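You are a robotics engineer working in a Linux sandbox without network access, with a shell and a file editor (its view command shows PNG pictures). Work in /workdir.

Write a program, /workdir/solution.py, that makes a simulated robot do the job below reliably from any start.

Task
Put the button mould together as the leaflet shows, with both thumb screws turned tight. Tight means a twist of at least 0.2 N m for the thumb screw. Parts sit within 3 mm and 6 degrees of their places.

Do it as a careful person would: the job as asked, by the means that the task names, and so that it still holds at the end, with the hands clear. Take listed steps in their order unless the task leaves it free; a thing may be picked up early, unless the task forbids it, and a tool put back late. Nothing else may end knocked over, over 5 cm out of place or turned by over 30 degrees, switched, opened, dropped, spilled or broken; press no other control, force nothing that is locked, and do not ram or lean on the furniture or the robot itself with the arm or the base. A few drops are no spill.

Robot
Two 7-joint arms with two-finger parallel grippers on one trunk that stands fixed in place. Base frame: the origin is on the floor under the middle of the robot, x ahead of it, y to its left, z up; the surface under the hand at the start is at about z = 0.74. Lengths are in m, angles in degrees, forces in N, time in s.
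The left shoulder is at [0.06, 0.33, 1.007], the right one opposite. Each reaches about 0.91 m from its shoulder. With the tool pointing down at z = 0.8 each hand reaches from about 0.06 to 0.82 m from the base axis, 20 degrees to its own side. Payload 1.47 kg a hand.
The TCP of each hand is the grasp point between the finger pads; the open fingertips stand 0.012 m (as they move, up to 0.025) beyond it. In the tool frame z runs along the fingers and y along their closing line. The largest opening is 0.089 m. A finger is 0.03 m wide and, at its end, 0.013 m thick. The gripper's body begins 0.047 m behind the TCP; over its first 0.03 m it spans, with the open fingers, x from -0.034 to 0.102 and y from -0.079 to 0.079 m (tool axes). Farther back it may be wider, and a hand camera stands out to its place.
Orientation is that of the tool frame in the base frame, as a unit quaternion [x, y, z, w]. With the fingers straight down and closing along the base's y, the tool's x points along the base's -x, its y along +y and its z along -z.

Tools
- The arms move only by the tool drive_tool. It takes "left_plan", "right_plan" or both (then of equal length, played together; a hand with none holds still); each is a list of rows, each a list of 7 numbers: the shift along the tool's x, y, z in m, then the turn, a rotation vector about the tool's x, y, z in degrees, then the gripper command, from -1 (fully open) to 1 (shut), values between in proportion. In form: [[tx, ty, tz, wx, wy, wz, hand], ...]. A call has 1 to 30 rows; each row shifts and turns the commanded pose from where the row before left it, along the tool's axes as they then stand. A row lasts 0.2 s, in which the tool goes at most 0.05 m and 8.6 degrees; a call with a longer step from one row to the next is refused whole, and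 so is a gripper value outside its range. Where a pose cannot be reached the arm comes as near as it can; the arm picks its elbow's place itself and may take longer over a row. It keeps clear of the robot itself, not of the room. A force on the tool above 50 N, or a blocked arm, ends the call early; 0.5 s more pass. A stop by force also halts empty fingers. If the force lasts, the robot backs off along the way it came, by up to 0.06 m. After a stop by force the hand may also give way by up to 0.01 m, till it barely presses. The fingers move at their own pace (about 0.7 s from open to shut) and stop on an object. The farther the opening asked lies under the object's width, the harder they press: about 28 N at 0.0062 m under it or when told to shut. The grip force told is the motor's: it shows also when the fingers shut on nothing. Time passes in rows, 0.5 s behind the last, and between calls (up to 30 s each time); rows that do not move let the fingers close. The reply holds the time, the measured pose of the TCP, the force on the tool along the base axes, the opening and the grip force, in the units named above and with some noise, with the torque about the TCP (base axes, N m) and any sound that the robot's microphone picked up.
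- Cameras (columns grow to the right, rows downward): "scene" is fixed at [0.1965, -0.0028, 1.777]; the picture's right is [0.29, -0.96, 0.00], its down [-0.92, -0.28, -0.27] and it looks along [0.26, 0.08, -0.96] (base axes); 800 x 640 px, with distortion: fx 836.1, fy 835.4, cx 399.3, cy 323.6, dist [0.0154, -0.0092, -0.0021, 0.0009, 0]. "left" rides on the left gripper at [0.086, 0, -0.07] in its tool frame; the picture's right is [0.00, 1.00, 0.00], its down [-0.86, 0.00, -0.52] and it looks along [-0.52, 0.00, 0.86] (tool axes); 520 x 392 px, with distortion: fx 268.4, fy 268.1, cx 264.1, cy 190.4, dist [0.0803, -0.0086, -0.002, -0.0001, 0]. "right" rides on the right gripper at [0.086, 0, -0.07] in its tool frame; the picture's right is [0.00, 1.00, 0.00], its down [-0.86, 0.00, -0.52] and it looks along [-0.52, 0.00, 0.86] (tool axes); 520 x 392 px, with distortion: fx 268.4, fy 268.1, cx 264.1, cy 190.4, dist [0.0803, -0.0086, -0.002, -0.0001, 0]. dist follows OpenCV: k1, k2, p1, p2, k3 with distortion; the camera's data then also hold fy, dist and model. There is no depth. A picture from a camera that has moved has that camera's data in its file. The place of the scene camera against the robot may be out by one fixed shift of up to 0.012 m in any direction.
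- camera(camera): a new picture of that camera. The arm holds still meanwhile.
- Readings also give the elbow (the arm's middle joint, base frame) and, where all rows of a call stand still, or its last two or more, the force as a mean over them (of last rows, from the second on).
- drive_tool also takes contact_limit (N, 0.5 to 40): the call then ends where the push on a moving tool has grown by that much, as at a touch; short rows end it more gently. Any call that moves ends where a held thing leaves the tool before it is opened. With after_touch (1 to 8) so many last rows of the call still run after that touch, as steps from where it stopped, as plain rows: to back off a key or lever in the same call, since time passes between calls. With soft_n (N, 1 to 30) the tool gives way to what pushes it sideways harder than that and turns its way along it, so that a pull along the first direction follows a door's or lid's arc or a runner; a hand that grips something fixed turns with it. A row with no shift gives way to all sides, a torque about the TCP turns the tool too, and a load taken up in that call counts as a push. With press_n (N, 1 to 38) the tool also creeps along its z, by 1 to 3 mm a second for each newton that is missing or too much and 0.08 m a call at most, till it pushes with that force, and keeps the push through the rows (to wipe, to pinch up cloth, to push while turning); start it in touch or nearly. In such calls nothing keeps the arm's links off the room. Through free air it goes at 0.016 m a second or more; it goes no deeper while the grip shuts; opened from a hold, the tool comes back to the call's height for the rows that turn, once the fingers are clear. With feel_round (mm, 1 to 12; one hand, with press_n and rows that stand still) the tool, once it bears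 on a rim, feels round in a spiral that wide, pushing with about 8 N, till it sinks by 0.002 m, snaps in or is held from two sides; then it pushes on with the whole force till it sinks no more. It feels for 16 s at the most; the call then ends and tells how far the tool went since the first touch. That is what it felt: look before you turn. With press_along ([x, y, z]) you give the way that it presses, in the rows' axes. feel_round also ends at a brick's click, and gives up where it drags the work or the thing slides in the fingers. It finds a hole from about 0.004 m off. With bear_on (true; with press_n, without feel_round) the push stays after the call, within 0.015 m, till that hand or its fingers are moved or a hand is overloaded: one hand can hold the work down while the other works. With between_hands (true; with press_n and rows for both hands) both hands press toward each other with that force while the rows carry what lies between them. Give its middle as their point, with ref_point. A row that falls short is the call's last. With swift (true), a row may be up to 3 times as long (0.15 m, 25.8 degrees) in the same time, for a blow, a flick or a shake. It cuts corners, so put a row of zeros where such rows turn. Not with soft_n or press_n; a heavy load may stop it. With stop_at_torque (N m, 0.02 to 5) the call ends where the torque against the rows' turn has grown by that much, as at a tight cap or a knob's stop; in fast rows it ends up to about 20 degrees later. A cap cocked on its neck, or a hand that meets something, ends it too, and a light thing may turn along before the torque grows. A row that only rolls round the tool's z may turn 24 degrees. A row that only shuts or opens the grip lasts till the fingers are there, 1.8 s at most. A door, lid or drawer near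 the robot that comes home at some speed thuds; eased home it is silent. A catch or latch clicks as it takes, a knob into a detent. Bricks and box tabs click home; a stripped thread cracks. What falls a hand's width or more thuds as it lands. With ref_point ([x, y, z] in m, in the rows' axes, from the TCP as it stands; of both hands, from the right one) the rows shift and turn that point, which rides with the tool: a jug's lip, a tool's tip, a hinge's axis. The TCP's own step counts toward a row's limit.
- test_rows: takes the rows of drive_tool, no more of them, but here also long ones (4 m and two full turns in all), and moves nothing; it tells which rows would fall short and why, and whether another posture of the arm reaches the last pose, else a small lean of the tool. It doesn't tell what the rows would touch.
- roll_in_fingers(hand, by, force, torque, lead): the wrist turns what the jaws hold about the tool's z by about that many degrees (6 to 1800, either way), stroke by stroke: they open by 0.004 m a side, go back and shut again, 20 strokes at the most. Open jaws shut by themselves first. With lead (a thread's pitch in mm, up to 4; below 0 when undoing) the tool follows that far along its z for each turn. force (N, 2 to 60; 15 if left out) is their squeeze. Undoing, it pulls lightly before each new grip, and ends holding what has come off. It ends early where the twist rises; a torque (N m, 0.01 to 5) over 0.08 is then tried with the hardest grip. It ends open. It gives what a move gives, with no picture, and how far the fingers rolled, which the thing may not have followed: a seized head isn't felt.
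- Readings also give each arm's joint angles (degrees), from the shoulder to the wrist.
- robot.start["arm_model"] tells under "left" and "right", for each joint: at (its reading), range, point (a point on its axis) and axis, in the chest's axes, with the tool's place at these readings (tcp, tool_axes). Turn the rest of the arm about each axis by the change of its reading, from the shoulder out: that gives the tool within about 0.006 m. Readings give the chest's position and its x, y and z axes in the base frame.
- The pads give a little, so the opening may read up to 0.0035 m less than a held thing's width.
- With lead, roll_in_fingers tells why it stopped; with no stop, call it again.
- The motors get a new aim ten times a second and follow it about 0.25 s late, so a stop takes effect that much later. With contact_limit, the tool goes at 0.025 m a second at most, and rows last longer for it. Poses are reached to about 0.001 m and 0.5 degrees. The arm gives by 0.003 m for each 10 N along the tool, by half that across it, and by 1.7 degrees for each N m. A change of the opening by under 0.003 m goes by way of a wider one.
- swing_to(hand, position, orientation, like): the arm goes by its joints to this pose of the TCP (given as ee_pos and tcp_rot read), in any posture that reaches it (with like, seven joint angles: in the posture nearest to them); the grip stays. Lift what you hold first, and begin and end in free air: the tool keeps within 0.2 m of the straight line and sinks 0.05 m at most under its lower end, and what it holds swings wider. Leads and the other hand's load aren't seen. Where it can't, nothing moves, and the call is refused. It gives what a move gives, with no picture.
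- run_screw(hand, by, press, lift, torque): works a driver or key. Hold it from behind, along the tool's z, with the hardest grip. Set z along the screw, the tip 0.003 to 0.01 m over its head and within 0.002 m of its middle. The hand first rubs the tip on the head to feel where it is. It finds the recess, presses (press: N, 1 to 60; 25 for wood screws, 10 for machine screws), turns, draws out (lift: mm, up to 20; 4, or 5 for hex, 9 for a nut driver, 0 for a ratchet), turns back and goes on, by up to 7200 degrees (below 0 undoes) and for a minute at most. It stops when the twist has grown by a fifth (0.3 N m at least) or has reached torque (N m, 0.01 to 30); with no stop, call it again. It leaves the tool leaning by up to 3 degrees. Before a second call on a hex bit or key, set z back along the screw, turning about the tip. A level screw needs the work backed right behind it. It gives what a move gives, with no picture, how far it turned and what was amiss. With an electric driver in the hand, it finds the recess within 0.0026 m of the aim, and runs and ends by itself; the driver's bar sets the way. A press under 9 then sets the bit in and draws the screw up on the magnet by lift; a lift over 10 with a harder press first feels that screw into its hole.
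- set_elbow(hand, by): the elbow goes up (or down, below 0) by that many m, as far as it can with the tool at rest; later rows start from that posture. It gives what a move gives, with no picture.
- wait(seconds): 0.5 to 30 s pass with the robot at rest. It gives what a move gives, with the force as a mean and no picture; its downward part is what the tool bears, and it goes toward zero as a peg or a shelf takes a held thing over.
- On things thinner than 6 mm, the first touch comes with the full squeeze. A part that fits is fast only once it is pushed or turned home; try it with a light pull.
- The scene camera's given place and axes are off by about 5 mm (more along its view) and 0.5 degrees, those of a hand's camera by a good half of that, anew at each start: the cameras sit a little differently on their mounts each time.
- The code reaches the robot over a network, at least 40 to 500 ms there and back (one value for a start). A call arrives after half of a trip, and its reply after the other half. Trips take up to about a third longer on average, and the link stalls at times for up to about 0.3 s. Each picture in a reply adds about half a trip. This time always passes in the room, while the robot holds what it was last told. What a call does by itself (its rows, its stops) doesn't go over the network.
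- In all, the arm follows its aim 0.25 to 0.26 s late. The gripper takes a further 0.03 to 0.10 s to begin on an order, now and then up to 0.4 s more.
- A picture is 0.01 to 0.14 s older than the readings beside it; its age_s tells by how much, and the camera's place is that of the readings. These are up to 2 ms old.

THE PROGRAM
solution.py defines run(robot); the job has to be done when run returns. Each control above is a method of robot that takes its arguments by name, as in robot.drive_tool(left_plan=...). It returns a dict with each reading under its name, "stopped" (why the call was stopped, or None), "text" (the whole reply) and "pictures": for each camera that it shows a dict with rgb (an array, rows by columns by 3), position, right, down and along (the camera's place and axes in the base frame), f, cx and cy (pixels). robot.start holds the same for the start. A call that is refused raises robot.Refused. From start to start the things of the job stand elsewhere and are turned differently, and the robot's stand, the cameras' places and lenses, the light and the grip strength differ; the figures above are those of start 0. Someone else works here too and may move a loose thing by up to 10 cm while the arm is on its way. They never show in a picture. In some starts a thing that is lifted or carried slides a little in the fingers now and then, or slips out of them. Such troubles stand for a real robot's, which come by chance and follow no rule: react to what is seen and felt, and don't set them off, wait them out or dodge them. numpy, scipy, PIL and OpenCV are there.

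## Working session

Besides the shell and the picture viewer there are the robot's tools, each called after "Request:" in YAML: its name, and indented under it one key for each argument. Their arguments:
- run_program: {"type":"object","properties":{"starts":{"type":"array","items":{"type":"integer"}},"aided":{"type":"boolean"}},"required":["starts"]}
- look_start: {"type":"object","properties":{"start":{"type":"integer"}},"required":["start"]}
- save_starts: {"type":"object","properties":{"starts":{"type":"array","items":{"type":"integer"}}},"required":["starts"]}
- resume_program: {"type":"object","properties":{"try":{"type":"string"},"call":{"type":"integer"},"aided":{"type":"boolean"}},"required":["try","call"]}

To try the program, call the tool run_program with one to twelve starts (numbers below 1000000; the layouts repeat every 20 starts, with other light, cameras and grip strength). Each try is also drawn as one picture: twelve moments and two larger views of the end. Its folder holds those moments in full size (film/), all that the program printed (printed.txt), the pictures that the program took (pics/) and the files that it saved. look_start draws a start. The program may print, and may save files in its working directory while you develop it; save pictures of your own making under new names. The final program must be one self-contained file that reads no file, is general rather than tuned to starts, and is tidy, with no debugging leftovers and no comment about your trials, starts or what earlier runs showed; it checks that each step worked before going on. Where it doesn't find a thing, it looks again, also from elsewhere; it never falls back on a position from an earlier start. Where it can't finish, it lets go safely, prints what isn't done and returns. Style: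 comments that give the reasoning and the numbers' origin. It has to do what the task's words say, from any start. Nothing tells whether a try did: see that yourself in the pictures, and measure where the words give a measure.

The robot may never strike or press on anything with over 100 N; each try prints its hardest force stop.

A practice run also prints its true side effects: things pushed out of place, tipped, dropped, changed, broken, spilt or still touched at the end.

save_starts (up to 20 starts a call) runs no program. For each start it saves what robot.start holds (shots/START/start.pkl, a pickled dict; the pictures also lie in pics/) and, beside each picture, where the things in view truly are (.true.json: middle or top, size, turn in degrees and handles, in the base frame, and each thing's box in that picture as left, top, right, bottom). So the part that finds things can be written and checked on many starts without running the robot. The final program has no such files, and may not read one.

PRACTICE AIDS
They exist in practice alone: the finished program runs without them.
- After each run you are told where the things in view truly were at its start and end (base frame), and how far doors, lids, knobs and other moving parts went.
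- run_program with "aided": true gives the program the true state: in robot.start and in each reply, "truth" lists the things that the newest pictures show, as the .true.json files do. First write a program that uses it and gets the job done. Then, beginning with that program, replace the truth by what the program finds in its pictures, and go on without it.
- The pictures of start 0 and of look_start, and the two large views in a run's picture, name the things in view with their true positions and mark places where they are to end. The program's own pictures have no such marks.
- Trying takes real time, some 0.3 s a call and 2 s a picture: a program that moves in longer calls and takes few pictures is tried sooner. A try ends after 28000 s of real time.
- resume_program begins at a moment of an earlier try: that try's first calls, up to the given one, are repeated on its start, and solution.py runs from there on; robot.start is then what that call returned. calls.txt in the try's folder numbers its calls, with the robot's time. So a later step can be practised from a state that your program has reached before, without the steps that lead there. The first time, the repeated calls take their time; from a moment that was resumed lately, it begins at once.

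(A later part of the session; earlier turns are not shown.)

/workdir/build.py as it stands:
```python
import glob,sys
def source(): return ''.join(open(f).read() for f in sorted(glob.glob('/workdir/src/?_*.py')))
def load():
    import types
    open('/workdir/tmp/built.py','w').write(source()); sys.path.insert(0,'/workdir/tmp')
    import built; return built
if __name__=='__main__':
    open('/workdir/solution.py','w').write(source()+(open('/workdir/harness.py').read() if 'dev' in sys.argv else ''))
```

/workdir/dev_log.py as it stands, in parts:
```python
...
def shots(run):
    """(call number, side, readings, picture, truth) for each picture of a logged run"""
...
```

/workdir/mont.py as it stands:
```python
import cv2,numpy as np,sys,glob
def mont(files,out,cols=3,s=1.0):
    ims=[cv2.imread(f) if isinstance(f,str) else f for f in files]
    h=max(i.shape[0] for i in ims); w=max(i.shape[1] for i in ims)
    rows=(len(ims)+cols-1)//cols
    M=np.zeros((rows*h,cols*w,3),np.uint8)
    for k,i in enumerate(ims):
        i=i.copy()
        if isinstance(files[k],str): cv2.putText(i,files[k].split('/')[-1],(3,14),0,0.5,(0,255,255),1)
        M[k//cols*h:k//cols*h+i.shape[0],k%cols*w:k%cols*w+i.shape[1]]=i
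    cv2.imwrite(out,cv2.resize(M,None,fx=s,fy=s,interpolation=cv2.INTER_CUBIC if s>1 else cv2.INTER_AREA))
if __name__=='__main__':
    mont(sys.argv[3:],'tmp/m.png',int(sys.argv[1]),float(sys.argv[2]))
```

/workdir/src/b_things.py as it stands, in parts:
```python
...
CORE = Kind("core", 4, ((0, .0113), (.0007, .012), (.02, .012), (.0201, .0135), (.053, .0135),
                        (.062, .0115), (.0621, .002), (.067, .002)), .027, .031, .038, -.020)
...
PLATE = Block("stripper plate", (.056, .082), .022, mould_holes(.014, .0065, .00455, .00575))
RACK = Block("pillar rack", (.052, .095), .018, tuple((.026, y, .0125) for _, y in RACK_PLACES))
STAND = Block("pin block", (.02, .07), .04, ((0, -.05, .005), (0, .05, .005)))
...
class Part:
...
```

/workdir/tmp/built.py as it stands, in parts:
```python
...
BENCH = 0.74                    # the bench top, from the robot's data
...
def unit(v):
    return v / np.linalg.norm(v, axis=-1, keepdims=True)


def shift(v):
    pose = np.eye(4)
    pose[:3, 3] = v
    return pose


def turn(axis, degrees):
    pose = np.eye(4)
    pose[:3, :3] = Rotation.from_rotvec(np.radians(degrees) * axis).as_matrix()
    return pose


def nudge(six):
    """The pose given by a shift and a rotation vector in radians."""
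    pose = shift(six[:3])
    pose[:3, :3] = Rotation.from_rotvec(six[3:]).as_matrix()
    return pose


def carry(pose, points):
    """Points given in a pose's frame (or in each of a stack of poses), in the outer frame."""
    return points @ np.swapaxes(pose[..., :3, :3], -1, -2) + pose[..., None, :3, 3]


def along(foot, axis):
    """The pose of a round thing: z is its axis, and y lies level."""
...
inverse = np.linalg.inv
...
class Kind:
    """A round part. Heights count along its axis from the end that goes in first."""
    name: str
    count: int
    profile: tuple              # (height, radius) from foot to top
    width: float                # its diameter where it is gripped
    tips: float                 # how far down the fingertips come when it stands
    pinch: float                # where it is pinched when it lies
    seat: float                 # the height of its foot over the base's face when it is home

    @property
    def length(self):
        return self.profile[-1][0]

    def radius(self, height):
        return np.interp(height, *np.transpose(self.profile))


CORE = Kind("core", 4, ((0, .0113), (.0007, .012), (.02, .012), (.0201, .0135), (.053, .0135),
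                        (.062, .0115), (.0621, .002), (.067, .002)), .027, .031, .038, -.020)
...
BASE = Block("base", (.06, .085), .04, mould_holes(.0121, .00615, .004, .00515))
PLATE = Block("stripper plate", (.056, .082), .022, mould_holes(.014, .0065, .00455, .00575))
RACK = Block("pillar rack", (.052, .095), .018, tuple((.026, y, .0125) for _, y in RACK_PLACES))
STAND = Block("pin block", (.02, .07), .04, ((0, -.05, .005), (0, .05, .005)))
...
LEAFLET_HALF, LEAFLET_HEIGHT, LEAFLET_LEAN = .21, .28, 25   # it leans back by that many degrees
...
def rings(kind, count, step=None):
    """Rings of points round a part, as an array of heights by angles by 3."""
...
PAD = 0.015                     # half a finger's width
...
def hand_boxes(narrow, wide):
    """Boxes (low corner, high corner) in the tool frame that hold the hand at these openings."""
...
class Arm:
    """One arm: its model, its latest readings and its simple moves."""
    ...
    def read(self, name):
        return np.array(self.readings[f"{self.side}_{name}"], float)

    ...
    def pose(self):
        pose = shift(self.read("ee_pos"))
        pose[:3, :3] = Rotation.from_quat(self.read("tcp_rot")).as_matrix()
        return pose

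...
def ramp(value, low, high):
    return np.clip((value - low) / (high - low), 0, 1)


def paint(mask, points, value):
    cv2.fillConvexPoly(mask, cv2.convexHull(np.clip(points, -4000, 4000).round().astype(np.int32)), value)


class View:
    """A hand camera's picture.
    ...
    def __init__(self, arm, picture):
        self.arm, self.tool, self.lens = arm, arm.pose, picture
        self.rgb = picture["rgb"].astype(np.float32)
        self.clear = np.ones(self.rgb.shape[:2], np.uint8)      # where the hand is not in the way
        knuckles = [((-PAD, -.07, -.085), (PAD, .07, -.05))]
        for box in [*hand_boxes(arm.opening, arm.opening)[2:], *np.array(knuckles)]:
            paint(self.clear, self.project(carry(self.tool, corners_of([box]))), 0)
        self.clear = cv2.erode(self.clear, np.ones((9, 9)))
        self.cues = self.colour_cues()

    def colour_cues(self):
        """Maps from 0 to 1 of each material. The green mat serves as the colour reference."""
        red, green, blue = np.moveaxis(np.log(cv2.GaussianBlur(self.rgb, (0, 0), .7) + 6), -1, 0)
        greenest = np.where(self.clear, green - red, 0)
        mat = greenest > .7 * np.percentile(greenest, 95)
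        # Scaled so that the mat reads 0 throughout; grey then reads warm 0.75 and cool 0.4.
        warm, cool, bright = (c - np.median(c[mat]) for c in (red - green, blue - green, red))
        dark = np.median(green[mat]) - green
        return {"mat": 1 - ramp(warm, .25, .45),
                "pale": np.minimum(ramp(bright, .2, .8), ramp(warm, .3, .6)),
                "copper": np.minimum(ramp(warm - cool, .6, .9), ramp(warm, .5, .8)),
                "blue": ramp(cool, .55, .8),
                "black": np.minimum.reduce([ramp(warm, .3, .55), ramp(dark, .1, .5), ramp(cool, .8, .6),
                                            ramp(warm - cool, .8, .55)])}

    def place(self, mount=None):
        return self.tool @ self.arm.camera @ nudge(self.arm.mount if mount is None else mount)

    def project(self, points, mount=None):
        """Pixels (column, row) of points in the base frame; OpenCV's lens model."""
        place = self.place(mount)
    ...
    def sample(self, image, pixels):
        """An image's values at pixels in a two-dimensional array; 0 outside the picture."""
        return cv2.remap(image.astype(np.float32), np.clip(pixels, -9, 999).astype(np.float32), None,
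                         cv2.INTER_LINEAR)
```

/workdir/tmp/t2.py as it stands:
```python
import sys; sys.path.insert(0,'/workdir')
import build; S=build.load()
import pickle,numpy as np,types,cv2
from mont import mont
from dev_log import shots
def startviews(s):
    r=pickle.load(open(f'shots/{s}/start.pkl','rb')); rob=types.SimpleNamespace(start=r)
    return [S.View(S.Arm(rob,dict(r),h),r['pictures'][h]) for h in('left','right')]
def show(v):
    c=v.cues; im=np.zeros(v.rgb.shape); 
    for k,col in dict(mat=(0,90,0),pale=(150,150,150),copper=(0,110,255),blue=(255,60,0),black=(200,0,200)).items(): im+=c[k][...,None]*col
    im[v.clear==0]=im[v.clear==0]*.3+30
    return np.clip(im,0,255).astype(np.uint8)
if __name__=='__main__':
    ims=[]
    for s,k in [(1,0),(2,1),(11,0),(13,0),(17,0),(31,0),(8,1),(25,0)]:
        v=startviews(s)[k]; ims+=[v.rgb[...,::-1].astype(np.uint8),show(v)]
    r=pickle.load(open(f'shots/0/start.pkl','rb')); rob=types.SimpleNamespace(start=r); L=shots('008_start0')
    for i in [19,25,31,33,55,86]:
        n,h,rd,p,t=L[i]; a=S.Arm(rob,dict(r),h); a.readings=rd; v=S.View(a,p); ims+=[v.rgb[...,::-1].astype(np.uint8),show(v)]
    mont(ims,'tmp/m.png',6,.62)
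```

```bash
cd /workdir; python3 - <<'EOF'
s=open('src/f_view.py').read()
old=s[s.index('    def colour_cues'):s.index('    def place')]
new='''    def colour_cues(self):
        """Maps from 0 to 1 of each material.

        In logs of red and of blue over green, the mat reads (-0.72, -0.4), grey (0.05, -0.1),
        copper (0.58, -0.67), brass (0.3, -0.9) and the springs (-0.36, 0.37); the light and the
        camera move these by up to 0.1. Brightness is taken against the mat's.
        """
        red, green, blue = np.moveaxis(np.log(cv2.GaussianBlur(self.rgb, (0, 0), .7) + 6), -1, 0)
        warm, cool = red - green, blue - green
        mat = self.clear & (warm <= np.percentile(warm[self.clear > 0], 15))
        bright = green - np.median(green[mat > 0])
        plain = np.minimum(ramp(cool, .15, 0), ramp(warm - cool, .65, .45))
        return {"mat": np.minimum(ramp(warm, -.3, -.42), plain),
                "pale": np.minimum(ramp(bright, -.5, .05), ramp(warm, -.22, -.05)),
                "copper": ramp(warm - cool, .45, .75),
                "blue": ramp(cool, 0, .18),
                "black": np.minimum(plain, np.maximum(   # a screw's end faces mirror the mat
                    np.minimum(ramp(warm, -.4, -.15), ramp(bright, .25, -.15)), ramp(bright, -.7, -1.1)))}

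'''
s=s.replace(old,new)
s=s.replace("knuckles = [((-PAD, -.07, -.085), (PAD, .07, -.05))]\n        for box in [*hand_boxes(arm.opening, arm.opening)[2:], *np.array(knuckles)]:","knuckles = [[(-PAD, .012 * side, -.085), (PAD, .07 * side, -.045)] for side in (-1, 1)]\n        for box in [*hand_boxes(arm.opening, arm.opening)[2:], *np.array(knuckles)]:")
s=s.replace("        self.clear = cv2.erode(self.clear, np.ones((9, 9)))","        self.clear[-12:] = 0                                    # the gripper's body\n        self.clear = cv2.erode(self.clear, np.ones((7, 7)))")
s+='''
    def sees(self, points):
        return self.sample(self.clear, self.project(points)[None])[0] > .99

    def shadow(self, shapes):
        """A mask of where these convex clouds of points stand in the picture."""
        mask = np.zeros_like(self.clear)
        for points in shapes:
            if (carry(inverse(self.place()), points)[:, 2] > .02).all():
                paint(mask, self.project(points), 1)
        return mask


# ---------------------------------------------------------------- finding things roughly

class Chart:
    """One cue on a level plane, put together from several views. Rows run along x, columns along y."""

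    def __init__(self, views, cue, height, window, step, hidden=()):
        self.low, self.step = np.array(window[0]), step
        xs, ys = (np.arange(a, b, step) for a, b in zip(*window))
        self.grid = np.stack(np.meshgrid(xs, ys, [BENCH + height], indexing="ij"), -1)[:, :, 0]
        total, self.seen = np.zeros((2, len(xs), len(ys)), np.float32)
        for view in views:
            pixels = view.project(self.grid)
            # Steep views count most: in them a tall thing covers little but its own place.
            steep = unit(view.place()[:3, 3] - self.grid)[..., 2]
            weight = view.sample(view.clear > view.shadow(hidden), pixels) * (steep > .45) * steep ** 6
            total += weight * view.sample(view.cues[cue], pixels)
            self.seen += weight
        self.values = total / np.maximum(self.seen, 1e-6)

    def match(self, pattern, reach, angles, count):
        """The best places of a pattern, a function of x and y in its own frame: (score, pose)."""
        ticks = self.step * np.arange(-int(reach / self.step), int(reach / self.step) + 1)
        x, y = np.meshgrid(ticks, ticks, indexing="ij")
        best, turned = np.full(self.values.shape, -9.), np.zeros(self.values.shape)
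        for angle in angles:
            c, s = np.cos(np.radians(angle)), np.sin(np.radians(angle))
            score = cv2.filter2D(self.values, -1, pattern(c * x + s * y, c * y - s * x).astype(np.float32),
                                 borderType=cv2.BORDER_CONSTANT)
            turned[score > best] = angle
            best = np.maximum(best, score)
        found = []
        for _ in range(count):
            peak = np.unravel_index(best.argmax(), best.shape)
            found.append((best[peak], shift(self.grid[peak]) @ turn(Z, turned[peak])))
            best[np.linalg.norm(self.grid - self.grid[peak], axis=2) < max(.018, reach / 2)] = -9
        return found


def share(region):
    return region / max(region.sum(), 1)


def block_pattern(block):
    """Scores 1 for a pale face with dark holes and a dark margin."""
    def pattern(x, y):
        beyond = np.maximum(abs(x) - block.half[0], abs(y) - block.half[1])
        holes = np.any([np.hypot(x - a, y - b) < radius for a, b, radius in block.holes], axis=0)
        weight = min(.5, 6 * holes.sum() / (beyond < 0).sum())
        return (share((beyond < 0) & ~holes) - weight * share(holes)
                - (1 - weight) * share((beyond > 0) & (beyond < .012)))
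    return pattern


def leaflet_pattern(x, y):
    """The lowest 3 cm of the leaflet, with bare mat before and beside it."""
    sheet = (x > 0) & (x < .03) & (abs(y) < LEAFLET_HALF)
    before = (x < 0) & (x > -.02) & (abs(y) < LEAFLET_HALF)
    beside = (x > 0) & (x < .02) & (abs(y) > LEAFLET_HALF) & (abs(y) < LEAFLET_HALF + .04)
    return share(sheet) - .8 * share(before) - .2 * share(beside)


def standing_pattern(kind):
    def pattern(x, y):
        beyond = np.hypot(x, y) - kind.radius(kind.face)
        return share(beyond < 0) - .7 * share((beyond > .002) & (beyond < .008))
    return pattern


def lying_pattern(kind):
    def pattern(x, y):
        beyond = np.maximum(abs(y) - kind.radius(x + kind.length / 2), abs(x) - kind.length / 2)
        return share(beyond < 0) - share((beyond > .002) & (beyond < .008))
    return pattern


def lying_pose(kind, middle):
    """The pose of a part that lies with its middle at this place and its top toward the place's x.

    It rests on its widest ring and, if it is top-heavy like a screw, on its foot.
    """
    widest = max(kind.profile, key=lambda ring: ring[1])
    rise = np.arctan2(widest[1] - kind.radius(.001), widest[0]) if kind is SCREW else 0
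    axis = np.cos(rise) * middle[:3, 0] + np.sin(rise) * Z
    level = BENCH + widest[1] * np.cos(rise) + (kind.length / 2 - widest[0]) * np.sin(rise)
    return along(np.append(middle[:2, 3], level) - kind.length / 2 * axis, axis)


# ---------------------------------------------------------------- measuring by edges

def circle(count):
    """Points on a unit circle, and its tangents there."""
    angles = np.linspace(0, 2 * np.pi, count, endpoint=False)
    points = np.column_stack([np.cos(angles), np.sin(angles), 0 * angles])
    return points, np.cross(Z, points)


def block_outline(block, rim):
    """Points on the edges of a block's face, and tangents that have the face on their right."""
    points, tangents = [], []
    for x, y, radius in block.holes:
        ring, tangent = circle(int(12 + 1500 * radius))
        points.append((x, y, 0) + radius * ring)
        tangents.append(tangent)
    corners = np.array([(1, 1, 0), (1, -1, 0), (-1, -1, 0), (-1, 1, 0), (1, 1, 0)]) * (*block.half, 0)
    for a, b in zip(corners, corners[1:]) if rim else ():
        points.append(np.linspace(a, b, int(np.linalg.norm(b - a) / .005))[1:-1])
        tangents.append(np.tile(unit(b - a), (len(points[-1]), 1)))
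    return np.vstack(points), np.vstack(tangents)


def part_shapes(kind, pose):
    """A part as a row of convex pieces."""
    hoops = carry(pose, rings(kind, 24))
    return [np.vstack(pair) for pair in zip(hoops, hoops[1:])]


def part_outline(kind, pose, view, floor):
    """Points on a round part's outline as a view shows it above the floor, and their tangents."""
    eye = carry(inverse(pose), view.place()[None, :3, 3])[0]
    heights = np.arange(.0015, kind.length - .001, .002)
    radii = kind.radius(heights)
    slopes = (kind.radius(heights + .0005) - kind.radius(heights - .0005)) / .001
    grazing = (radii + slopes * (eye[2] - heights)) / np.hypot(*eye[:2])    # cosine of the flank's angle
    flank = (abs(slopes) < .6) & (abs(grazing) < .95)
    points, tangents, faces = [], [], []
    for side in (-1, 1):
        angles = np.arctan2(eye[1], eye[0]) + side * np.arccos(grazing[flank])
        outward = np.column_stack([np.cos(angles), np.sin(angles), 0 * angles])
        points.append(radii[flank, None] * outward + heights[flank, None] * Z)
        tangents.append(slopes[flank, None] * outward + Z)
        faces.append(np.zeros(len(angles), bool))
    for height in kind.rims:
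        ring, tangent = circle(int(16 + 1800 * kind.radius(height)))
        points.append(kind.radius(height) * ring + height * Z)
        tangents.append(tangent)
        # The rim of an end that faces the camera shows all round.
        faces.append(np.full(len(ring), height == kind.face and eye[2] > height + .01))
    points, tangents, faces = map(np.concatenate, (points, tangents, faces))
    placed = carry(pose, points)
    pixels, normals = across(view, placed, tangents @ pose[:3, :3].T)
    beside = view.sample(view.shadow(part_shapes(kind, pose)), pixels + 1.6 * np.array([normals, -normals]))
    keep = (faces | (beside.min(0) < .5)) & (placed[:, 2] > floor)
    return points[keep], tangents[keep]


def across(view, points, tangents):
    """The pixels of points on an edge, and the unit directions across it in the picture."""
    pixels = view.project(points)
    way = unit(view.project(points + 1e-4 * tangents) - pixels + 1e-9)
    return pixels, np.column_stack([-way[:, 1], way[:, 0]])


def edges_near(view, pixels, normals, reach, signed):
    """How far along each normal the strongest edge lies, to a fraction of a pixel; and if one does.

    A signed edge is one where the red grows along the normal, as from a hole or the mat to a face.
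    """
    steps = np.arange(-reach - 2, reach + 2.01, .25)
    lines = view.sample(view.rgb, pixels[:, None] + steps[:, None] * normals[:, None])
    slopes = 4 * gaussian_filter1d(lines, 3, axis=1, order=1)[:, 7:-7]
    slopes = slopes[..., 0] if signed else np.linalg.norm(slopes, axis=2) / np.sqrt(3)
    steps = steps[7:-7]
    before, middle, after = slopes[:, :-2], slopes[:, 1:-1], slopes[:, 2:]
    peaks = np.where((middle >= before) & (middle > after), middle, 0)
    pick = np.arange(len(pixels)), (peaks * np.exp(-.7 * (steps[1:-1] / reach) ** 2)).argmax(1)
    bend = np.minimum(before[pick] - 2 * middle[pick] + after[pick], -1e-6)
    offsets = steps[1:-1][pick[1]] + .25 * np.clip(.5 * (before[pick] - after[pick]) / bend, -1, 1)
    return offsets, peaks[pick] > 1.2 + .02 * lines.mean((1, 2))        # the grain stays under this


SLIDE, SLIDE_AND_TURN, STAND_FREE = np.eye(6)[:2], np.eye(6)[[0, 1, 5]], np.eye(6)[[0, 1, 2, 5]]


def fit(views, thing, pose, freedoms, doubt, floor=0., calibrate=False):
    """Moves a thing's pose until its edges lie on those in the pictures.

    `freedoms` are rows of shifts and turns in the base's axes, and `doubt` is how far off the
    pose may be. With `calibrate`, the camera's place on the hand is fitted too. Gives the pose and
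    the share of its edges that were found within a pixel.
    """
    flat, arm = isinstance(thing, Block), views[0].arm
    middle = shift(pose[:3, 3] + (0 if flat else thing.length / 2 * pose[:3, 2]))
    count, first = len(freedoms), pose

    def moved(x):
        return middle @ nudge(x[:count] @ freedoms) @ inverse(middle) @ first

    def marks(pose, doubt):
        for view in views:
            points, tangents = (block_outline(thing, not calibrate) if flat
                                else part_outline(thing, pose, view, floor))
            seen = view.sees(carry(pose, points)) if len(points) else []
            if np.sum(seen) > 8:
                pixels, normals = across(view, carry(pose, points[seen]), tangents[seen] @ pose[:3, :3].T)
                reach = max(1.5, doubt * view.lens["f"] / np.linalg.norm(view.place()[:3, 3] - middle[:3, 3]))
                offsets, found = edges_near(view, pixels, normals, reach, flat)
                yield view, points[seen], pixels + offsets[:, None] * normals, normals, found, offsets, reach

    def misfit(x, marked):
        errors = [((view.project(carry(moved(x), points), x[count:] if calibrate else None) - edges)
                   * normals).sum(1)[found] / max(.3, reach / 4)
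                  for view, points, edges, normals, found, _, reach in marked]
        return np.concatenate([*errors, x / .01])       # what the edges leave open stays as it was

    x = np.zeros(count + 6 * calibrate)
    if calibrate:
        x[count:] = arm.mount
    for share_of_doubt in (1, .6, .35, .2, .1):
        x = least_squares(misfit, x, args=([*marks(moved(x), doubt * share_of_doubt)],), loss="cauchy",
                          x_scale=1e-3, max_nfev=12).x
        if calibrate:
            arm.mount = x[count:]
    hits = [found & (abs(offsets) < 1) for *_, found, offsets, _ in marks(moved(x), 0)]
    return moved(x), np.concatenate(hits).mean() if hits else 0.
'''
open('src/f_view.py','w').write(s)
b=open('src/b_things.py').read()
b=b.replace('''    profile: tuple              # (height, radius) from foot to top
''','''    cue: str                    # its colour, see View.colour_cues
    profile: tuple              # (height, radius) from foot to top
    rims: tuple                 # the heights of the rims that show in its outline, its top face last
''').replace('''    def radius(self, height):''','''    @property
    def face(self):
        return self.rims[-1]

    def radius(self, height):''')
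old=b[b.index('CORE = Kind'):b.index('KINDS =')]
new='''CORE = Kind("core", 4, "copper",
            ((0, .0113), (.0007, .012), (.02, .012), (.0201, .0135), (.053, .0135), (.062, .0115),
             (.0621, .002), (.067, .002)), (.0007, .0201, .053, .062), .027, .029, .038, -.02)
PIN = Kind("locating pin", 1, "copper", ((0, .0044), (.0007, .005), (.059, .005), (.062, .0035)),
           (.0007, .059, .062), .01, .046, .048, -.02)
PILLAR = Kind("pillar", 4, "pale", ((0, .0054), (.0007, .006), (.069, .006), (.076, .0037)),
              (.0007, .069, .076), .012, .04, .052, -.02)
SPRING = Kind("spring", 4, "blue", ((0, .0105), (.022, .0105)), (0, .022), .021, .006, .011, 0.)
SCREW = Kind("thumb screw", 2, "black",
             ((0, .0033), (.001, .0038), (.038, .0038), (.0381, .007), (.064, .007), (.0641, .014),
              (.08, .014)), (.001, .0381, .0641, .08), .028, .065, .072, -.008)
'''
open('src/b_things.py','w').write(b.replace(old,new))
EOF
cat > tmp/t4.py <<'EOF'
import sys; sys.path.insert(0,'/workdir'); sys.path.insert(0,'/workdir/tmp')
from t2 import *
from built import *
np.set_printoptions(precision=2,suppress=True,linewidth=200)
def logviews(run,start=0):
    r=pickle.load(open(f'shots/{start}/start.pkl','rb')); rob=types.SimpleNamespace(start=r)
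    arms={h:Arm(rob,dict(r),h) for h in('left','right')}; out=[]
    for n,h,rd,p,t in shots(run):
        a=arms[h]; a.readings={**r,**rd}; v=View(a,p); v.n=n; v.truth=t; v.opening=a.opening; out.append(v)
    return arms,out
def draw(v,thing,pose,floor=0,S_=4,half=70,im=None):
    pts,_=block_outline(thing,True) if isinstance(thing,Block) else part_outline(thing,pose,v,floor)
    uv=v.project(carry(pose,pts)); c=uv.mean(0).round().astype(int) if len(uv) else np.array([260,196])
    M=np.array([[S_,0,S_*(half-c[0])],[0,S_,S_*(half-c[1])]],float)
    im=cv2.warpAffine(np.clip(v.rgb*1.3,0,255).astype(np.uint8)[...,::-1],M,(2*half*S_,2*half*S_),flags=cv2.INTER_CUBIC)
    for p in (uv-c+half)*S_: cv2.circle(im,tuple(int(x) for x in p.round()),1,(0,0,255),-1)
    return im
if __name__=='__main__':
    arms,V=logviews('008_start0')
    base=shift((.4403,-.0101,.78))
    for side,idx in[('left',[0,2,3,4,5,9,11]),('right',[24,25,27,28,29])]:
        vs=[V[i] for i in idx]; print([v.arm.side for v in vs])
        p,sc=fit(vs,BASE,base,SLIDE_AND_TURN,.005,calibrate=True); print(side,p[:3,3]*1000,np.degrees(p[1,0]),sc,arms[side].mount*1000)
    pickle.dump({h:a.mount for h,a in arms.items()},open('tmp/mounts0.pkl','wb'))
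    ims=[]
    for th,pose,idx in[(RACK,shift((.463,.2615,.758))@turn(Z,-1.7),[30,36,42,48]),(STAND,shift((.569,.005,.78))@turn(Z,-5),[24,25,33,57]),(PLATE,shift((.432,-.311,.762))@turn(Z,-28),[78,79])]:
        for i in idx:
            p,sc=fit([V[i]],th,pose,SLIDE_AND_TURN,.005); print(th.name,i,p[:3,3]*1000,np.degrees(p[1,0]),sc); ims.append(draw(V[i],th,p,S_=2,half=150))
    ims.append(draw(V[3],BASE,base,S_=2,half=150)); ims.append(draw(V[5],BASE,base,S_=2,half=150))
    mont(ims,'tmp/m.png',4,.8)
EOF
python3 tmp/t4.py
```

```text
['left', 'left', 'left', 'left', 'left', 'left', 'left']
left [440.12  -9.83 780.  ] 0.04471091398239264 0.8397234443746072 [  1.15   0.68  -4.24 -12.26   3.4   -1.11]
['right', 'right', 'right', 'right', 'right']
right [453.03  -6.07 780.  ] -3.735836783894453 0.5193798449612403 [ 18.73  -6.28 -11.23  -1.39 -29.58  55.28]
pillar rack 30 [464.25 263.   758.  ] -1.7231272664864175 0.6140350877192983
pillar rack 36 [464.32 261.92 758.  ] -1.6774848904248911 0.6885964912280702
pillar rack 42 [465.01 262.55 758.  ] -1.7057320478932116 0.6684491978609626
pillar rack 48 [463.57 262.4  758.  ] -2.6937588612444374 0.6616541353383458
pin block 24 [568.27   2.4  780.  ] -3.83373696474618 0.27450980392156865
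pin block 25 [568.17   2.33 780.  ] -7.05597072591944 0.23880597014925373
pin block 33 [568.14   4.03 780.  ] -4.897655030423249 1.0
pin block 57 [568.36   4.8  780.  ] -4.956160026271736 0.9894736842105263
stripper plate 78 [ 436.31 -309.77  762.  ] -27.049784306560642 0.06182795698924731
stripper plate 79 [ 439.54 -312.37  762.  ] -29.752063483135032 0.1523809523809524
```

View /workdir/tmp/m.png

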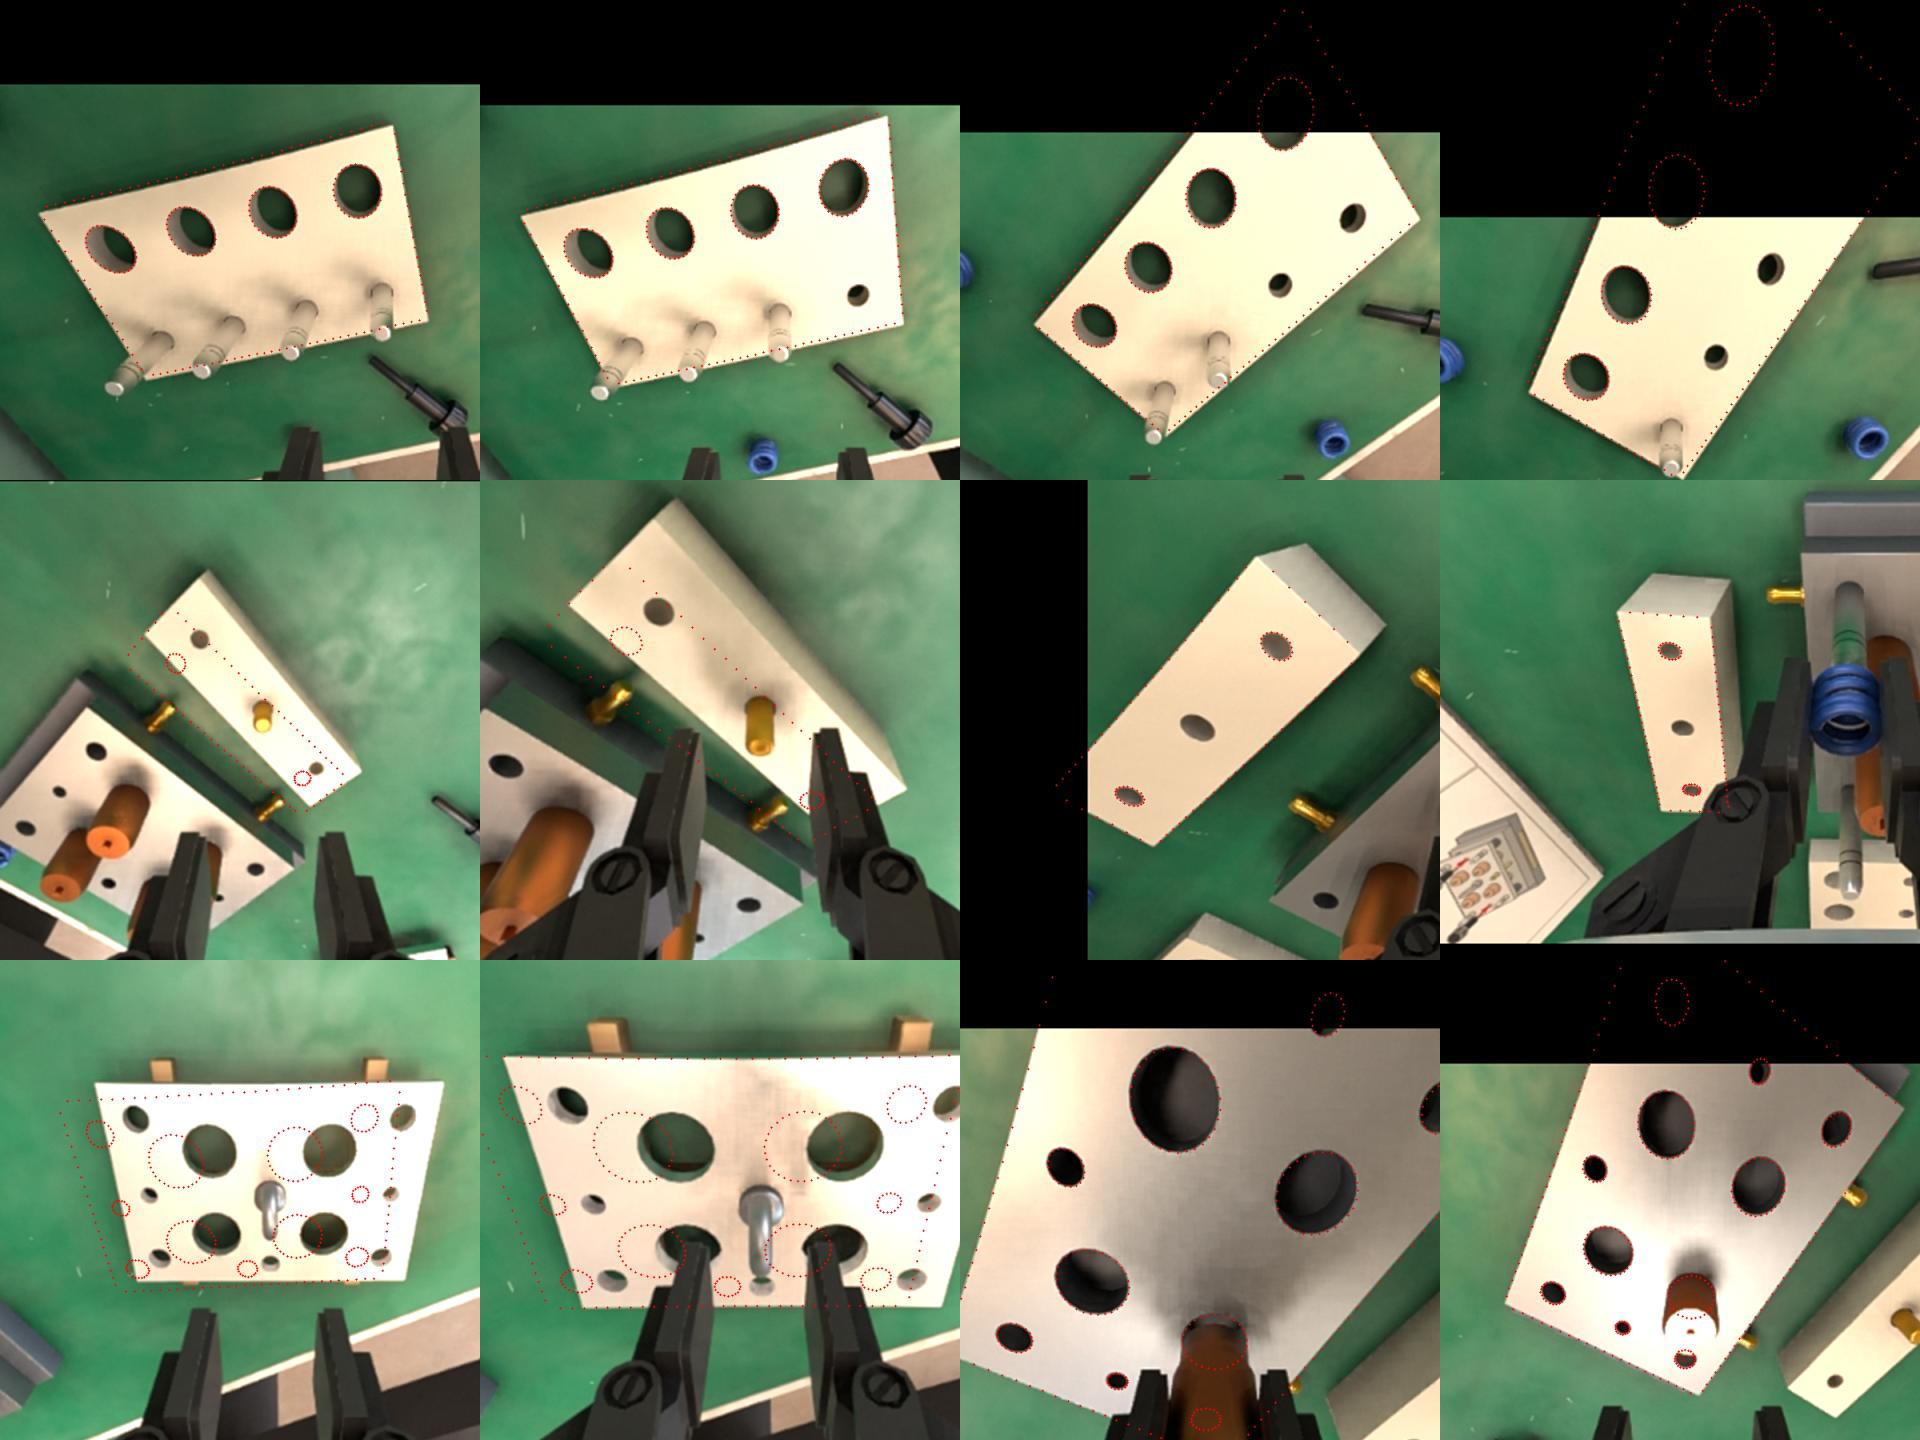

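```bash
cd /workdir; sed -i 's/tuple((.026, y, .0125)/tuple((.028, y, .0125)/' src/b_things.py; cat > tmp/t5.py <<'EOF'
import sys; sys.path.insert(0,'/workdir'); sys.path.insert(0,'/workdir/tmp')
from t4 import *
arms,V=logviews('008_start0')
base=shift((.4403,-.0101,.78))
M=pickle.load(open('tmp/mounts0.pkl','rb')); arms['left'].mount=M['left']
old=[]
for r in pickle.load(open('runs/003_start0/log.pkl','rb')):
    if not r['pictures']: last=r
    else:
        h=list(r['pictures'])[0]
        if h!='scene': arms[h].readings=last; old.append(View(arms[h],r['pictures'][h]))
if __name__=='__main__':
    p,sc=fit(old[:5],BASE,base,SLIDE_AND_TURN,.007,calibrate=True); print(p[:3,3]*1000,np.degrees(p[1,0]),sc,arms['right'].mount*1000)
    pickle.dump({h:a.mount for h,a in arms.items()},open('tmp/mounts0.pkl','wb'))
    for i in [30,36,42,48]:
        p,sc=fit([V[i]],RACK,shift((.463,.2615,.758))@turn(Z,-1.7),SLIDE_AND_TURN,.005); print('rack',i,p[:3,3]*1000,np.degrees(p[1,0]),sc)
    for i in [78,79]:
        p,sc=fit([V[i]],PLATE,shift((.432,-.311,.762))@turn(Z,-28),SLIDE_AND_TURN,.005); print('plate',i,p[:3,3]*1000,np.degrees(p[1,0]),sc)
    ims=[]
    def T(i,kind,pose,floor=0,fr=SLIDE,half=45):
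        v=V[i] if isinstance(i,int) else i
        p,sc=fit([v],kind,pose,fr,.002,floor); print(kind.name,(Part(kind,p).middle)*1000,round(sc,2),np.degrees(np.arctan2(p[1,2],p[0,2]))); ims.append(draw(v,kind,p,floor,S_=int(240/half),half=half))
    T(1,CORE,shift((.54,.133,BENCH))); T(7,CORE,shift((.565,.304,BENCH))); T(13,CORE,shift((.345,.411,BENCH)),half=60)
    T(25,PIN,shift((.569,.005,BENCH)),.78,half=30); T(31,PILLAR,shift((.433,.192,BENCH)),.758); T(37,PILLAR,shift((.434,.239,BENCH)),.758)
    T(55,SPRING,shift((.341,.059,BENCH)),half=30); T(61,SPRING,shift((.573,.195,BENCH)),half=30)
    sc=lying_pose(SCREW,shift((.605,-.181,0))@turn(Z,-80))
    T(old[6],SCREW,sc,fr=SLIDE_AND_TURN,half=80); T(85,SCREW,sc,fr=SLIDE_AND_TURN); T(86,SCREW,sc,fr=SLIDE_AND_TURN)
    T(92,SCREW,shift((.4403,-.0761,.779)),.81,fr=np.eye(6)[:3])
    mont(ims,'tmp/m.png',4,1)
else: arms['right'].mount=M['right']
EOF
python3 tmp/t5.py
```

```text
[440.02  -9.86 780.  ] -0.2230706908487259 1.0 [ 0.12 -0.78 -7.64 -1.46  1.16  3.43]
rack 30 [462.31 263.06 758.  ] -1.7098416377018464 0.8947368421052632
rack 36 [462.36 261.96 758.  ] -1.6615994029083223 0.9649122807017544
rack 42 [463.03 262.6  758.  ] -1.6707381328118929 0.9893048128342246
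rack 48 [462.5  262.12 758.  ] -1.844807609079972 0.9924812030075187
plate 78 [ 430.94 -310.87  762.  ] -26.94417289296388 1.0
plate 79 [ 431.74 -310.73  762.  ] -26.802676625259892 0.9879518072289156
core [540.93 132.72 773.5 ] 0.94 0.0
core [564.64 304.07 773.5 ] 0.92 0.0
core [344.55 411.17 773.5 ] 0.84 0.0
locating pin [568.54   4.62 771.  ] 0.85 0.0
pillar [432.61 191.81 778.  ] 0.83 0.0
pillar [433.43 239.08 778.  ] 0.77 0.0
spring [340.58  58.22 751.  ] 0.6 0.0
spring [571.92 196.14 751.  ] 0.62 0.0
thumb screw [ 604.75 -180.4   750.04] 0.73 -81.28250101435682
thumb screw [ 604.5  -183.38  750.04] 0.66 -81.0801166527022
thumb screw [ 604.87 -179.46  750.04] 0.67 -80.51786296363308
thumb screw [440.38 -75.41 818.22] 0.71 0.0
```

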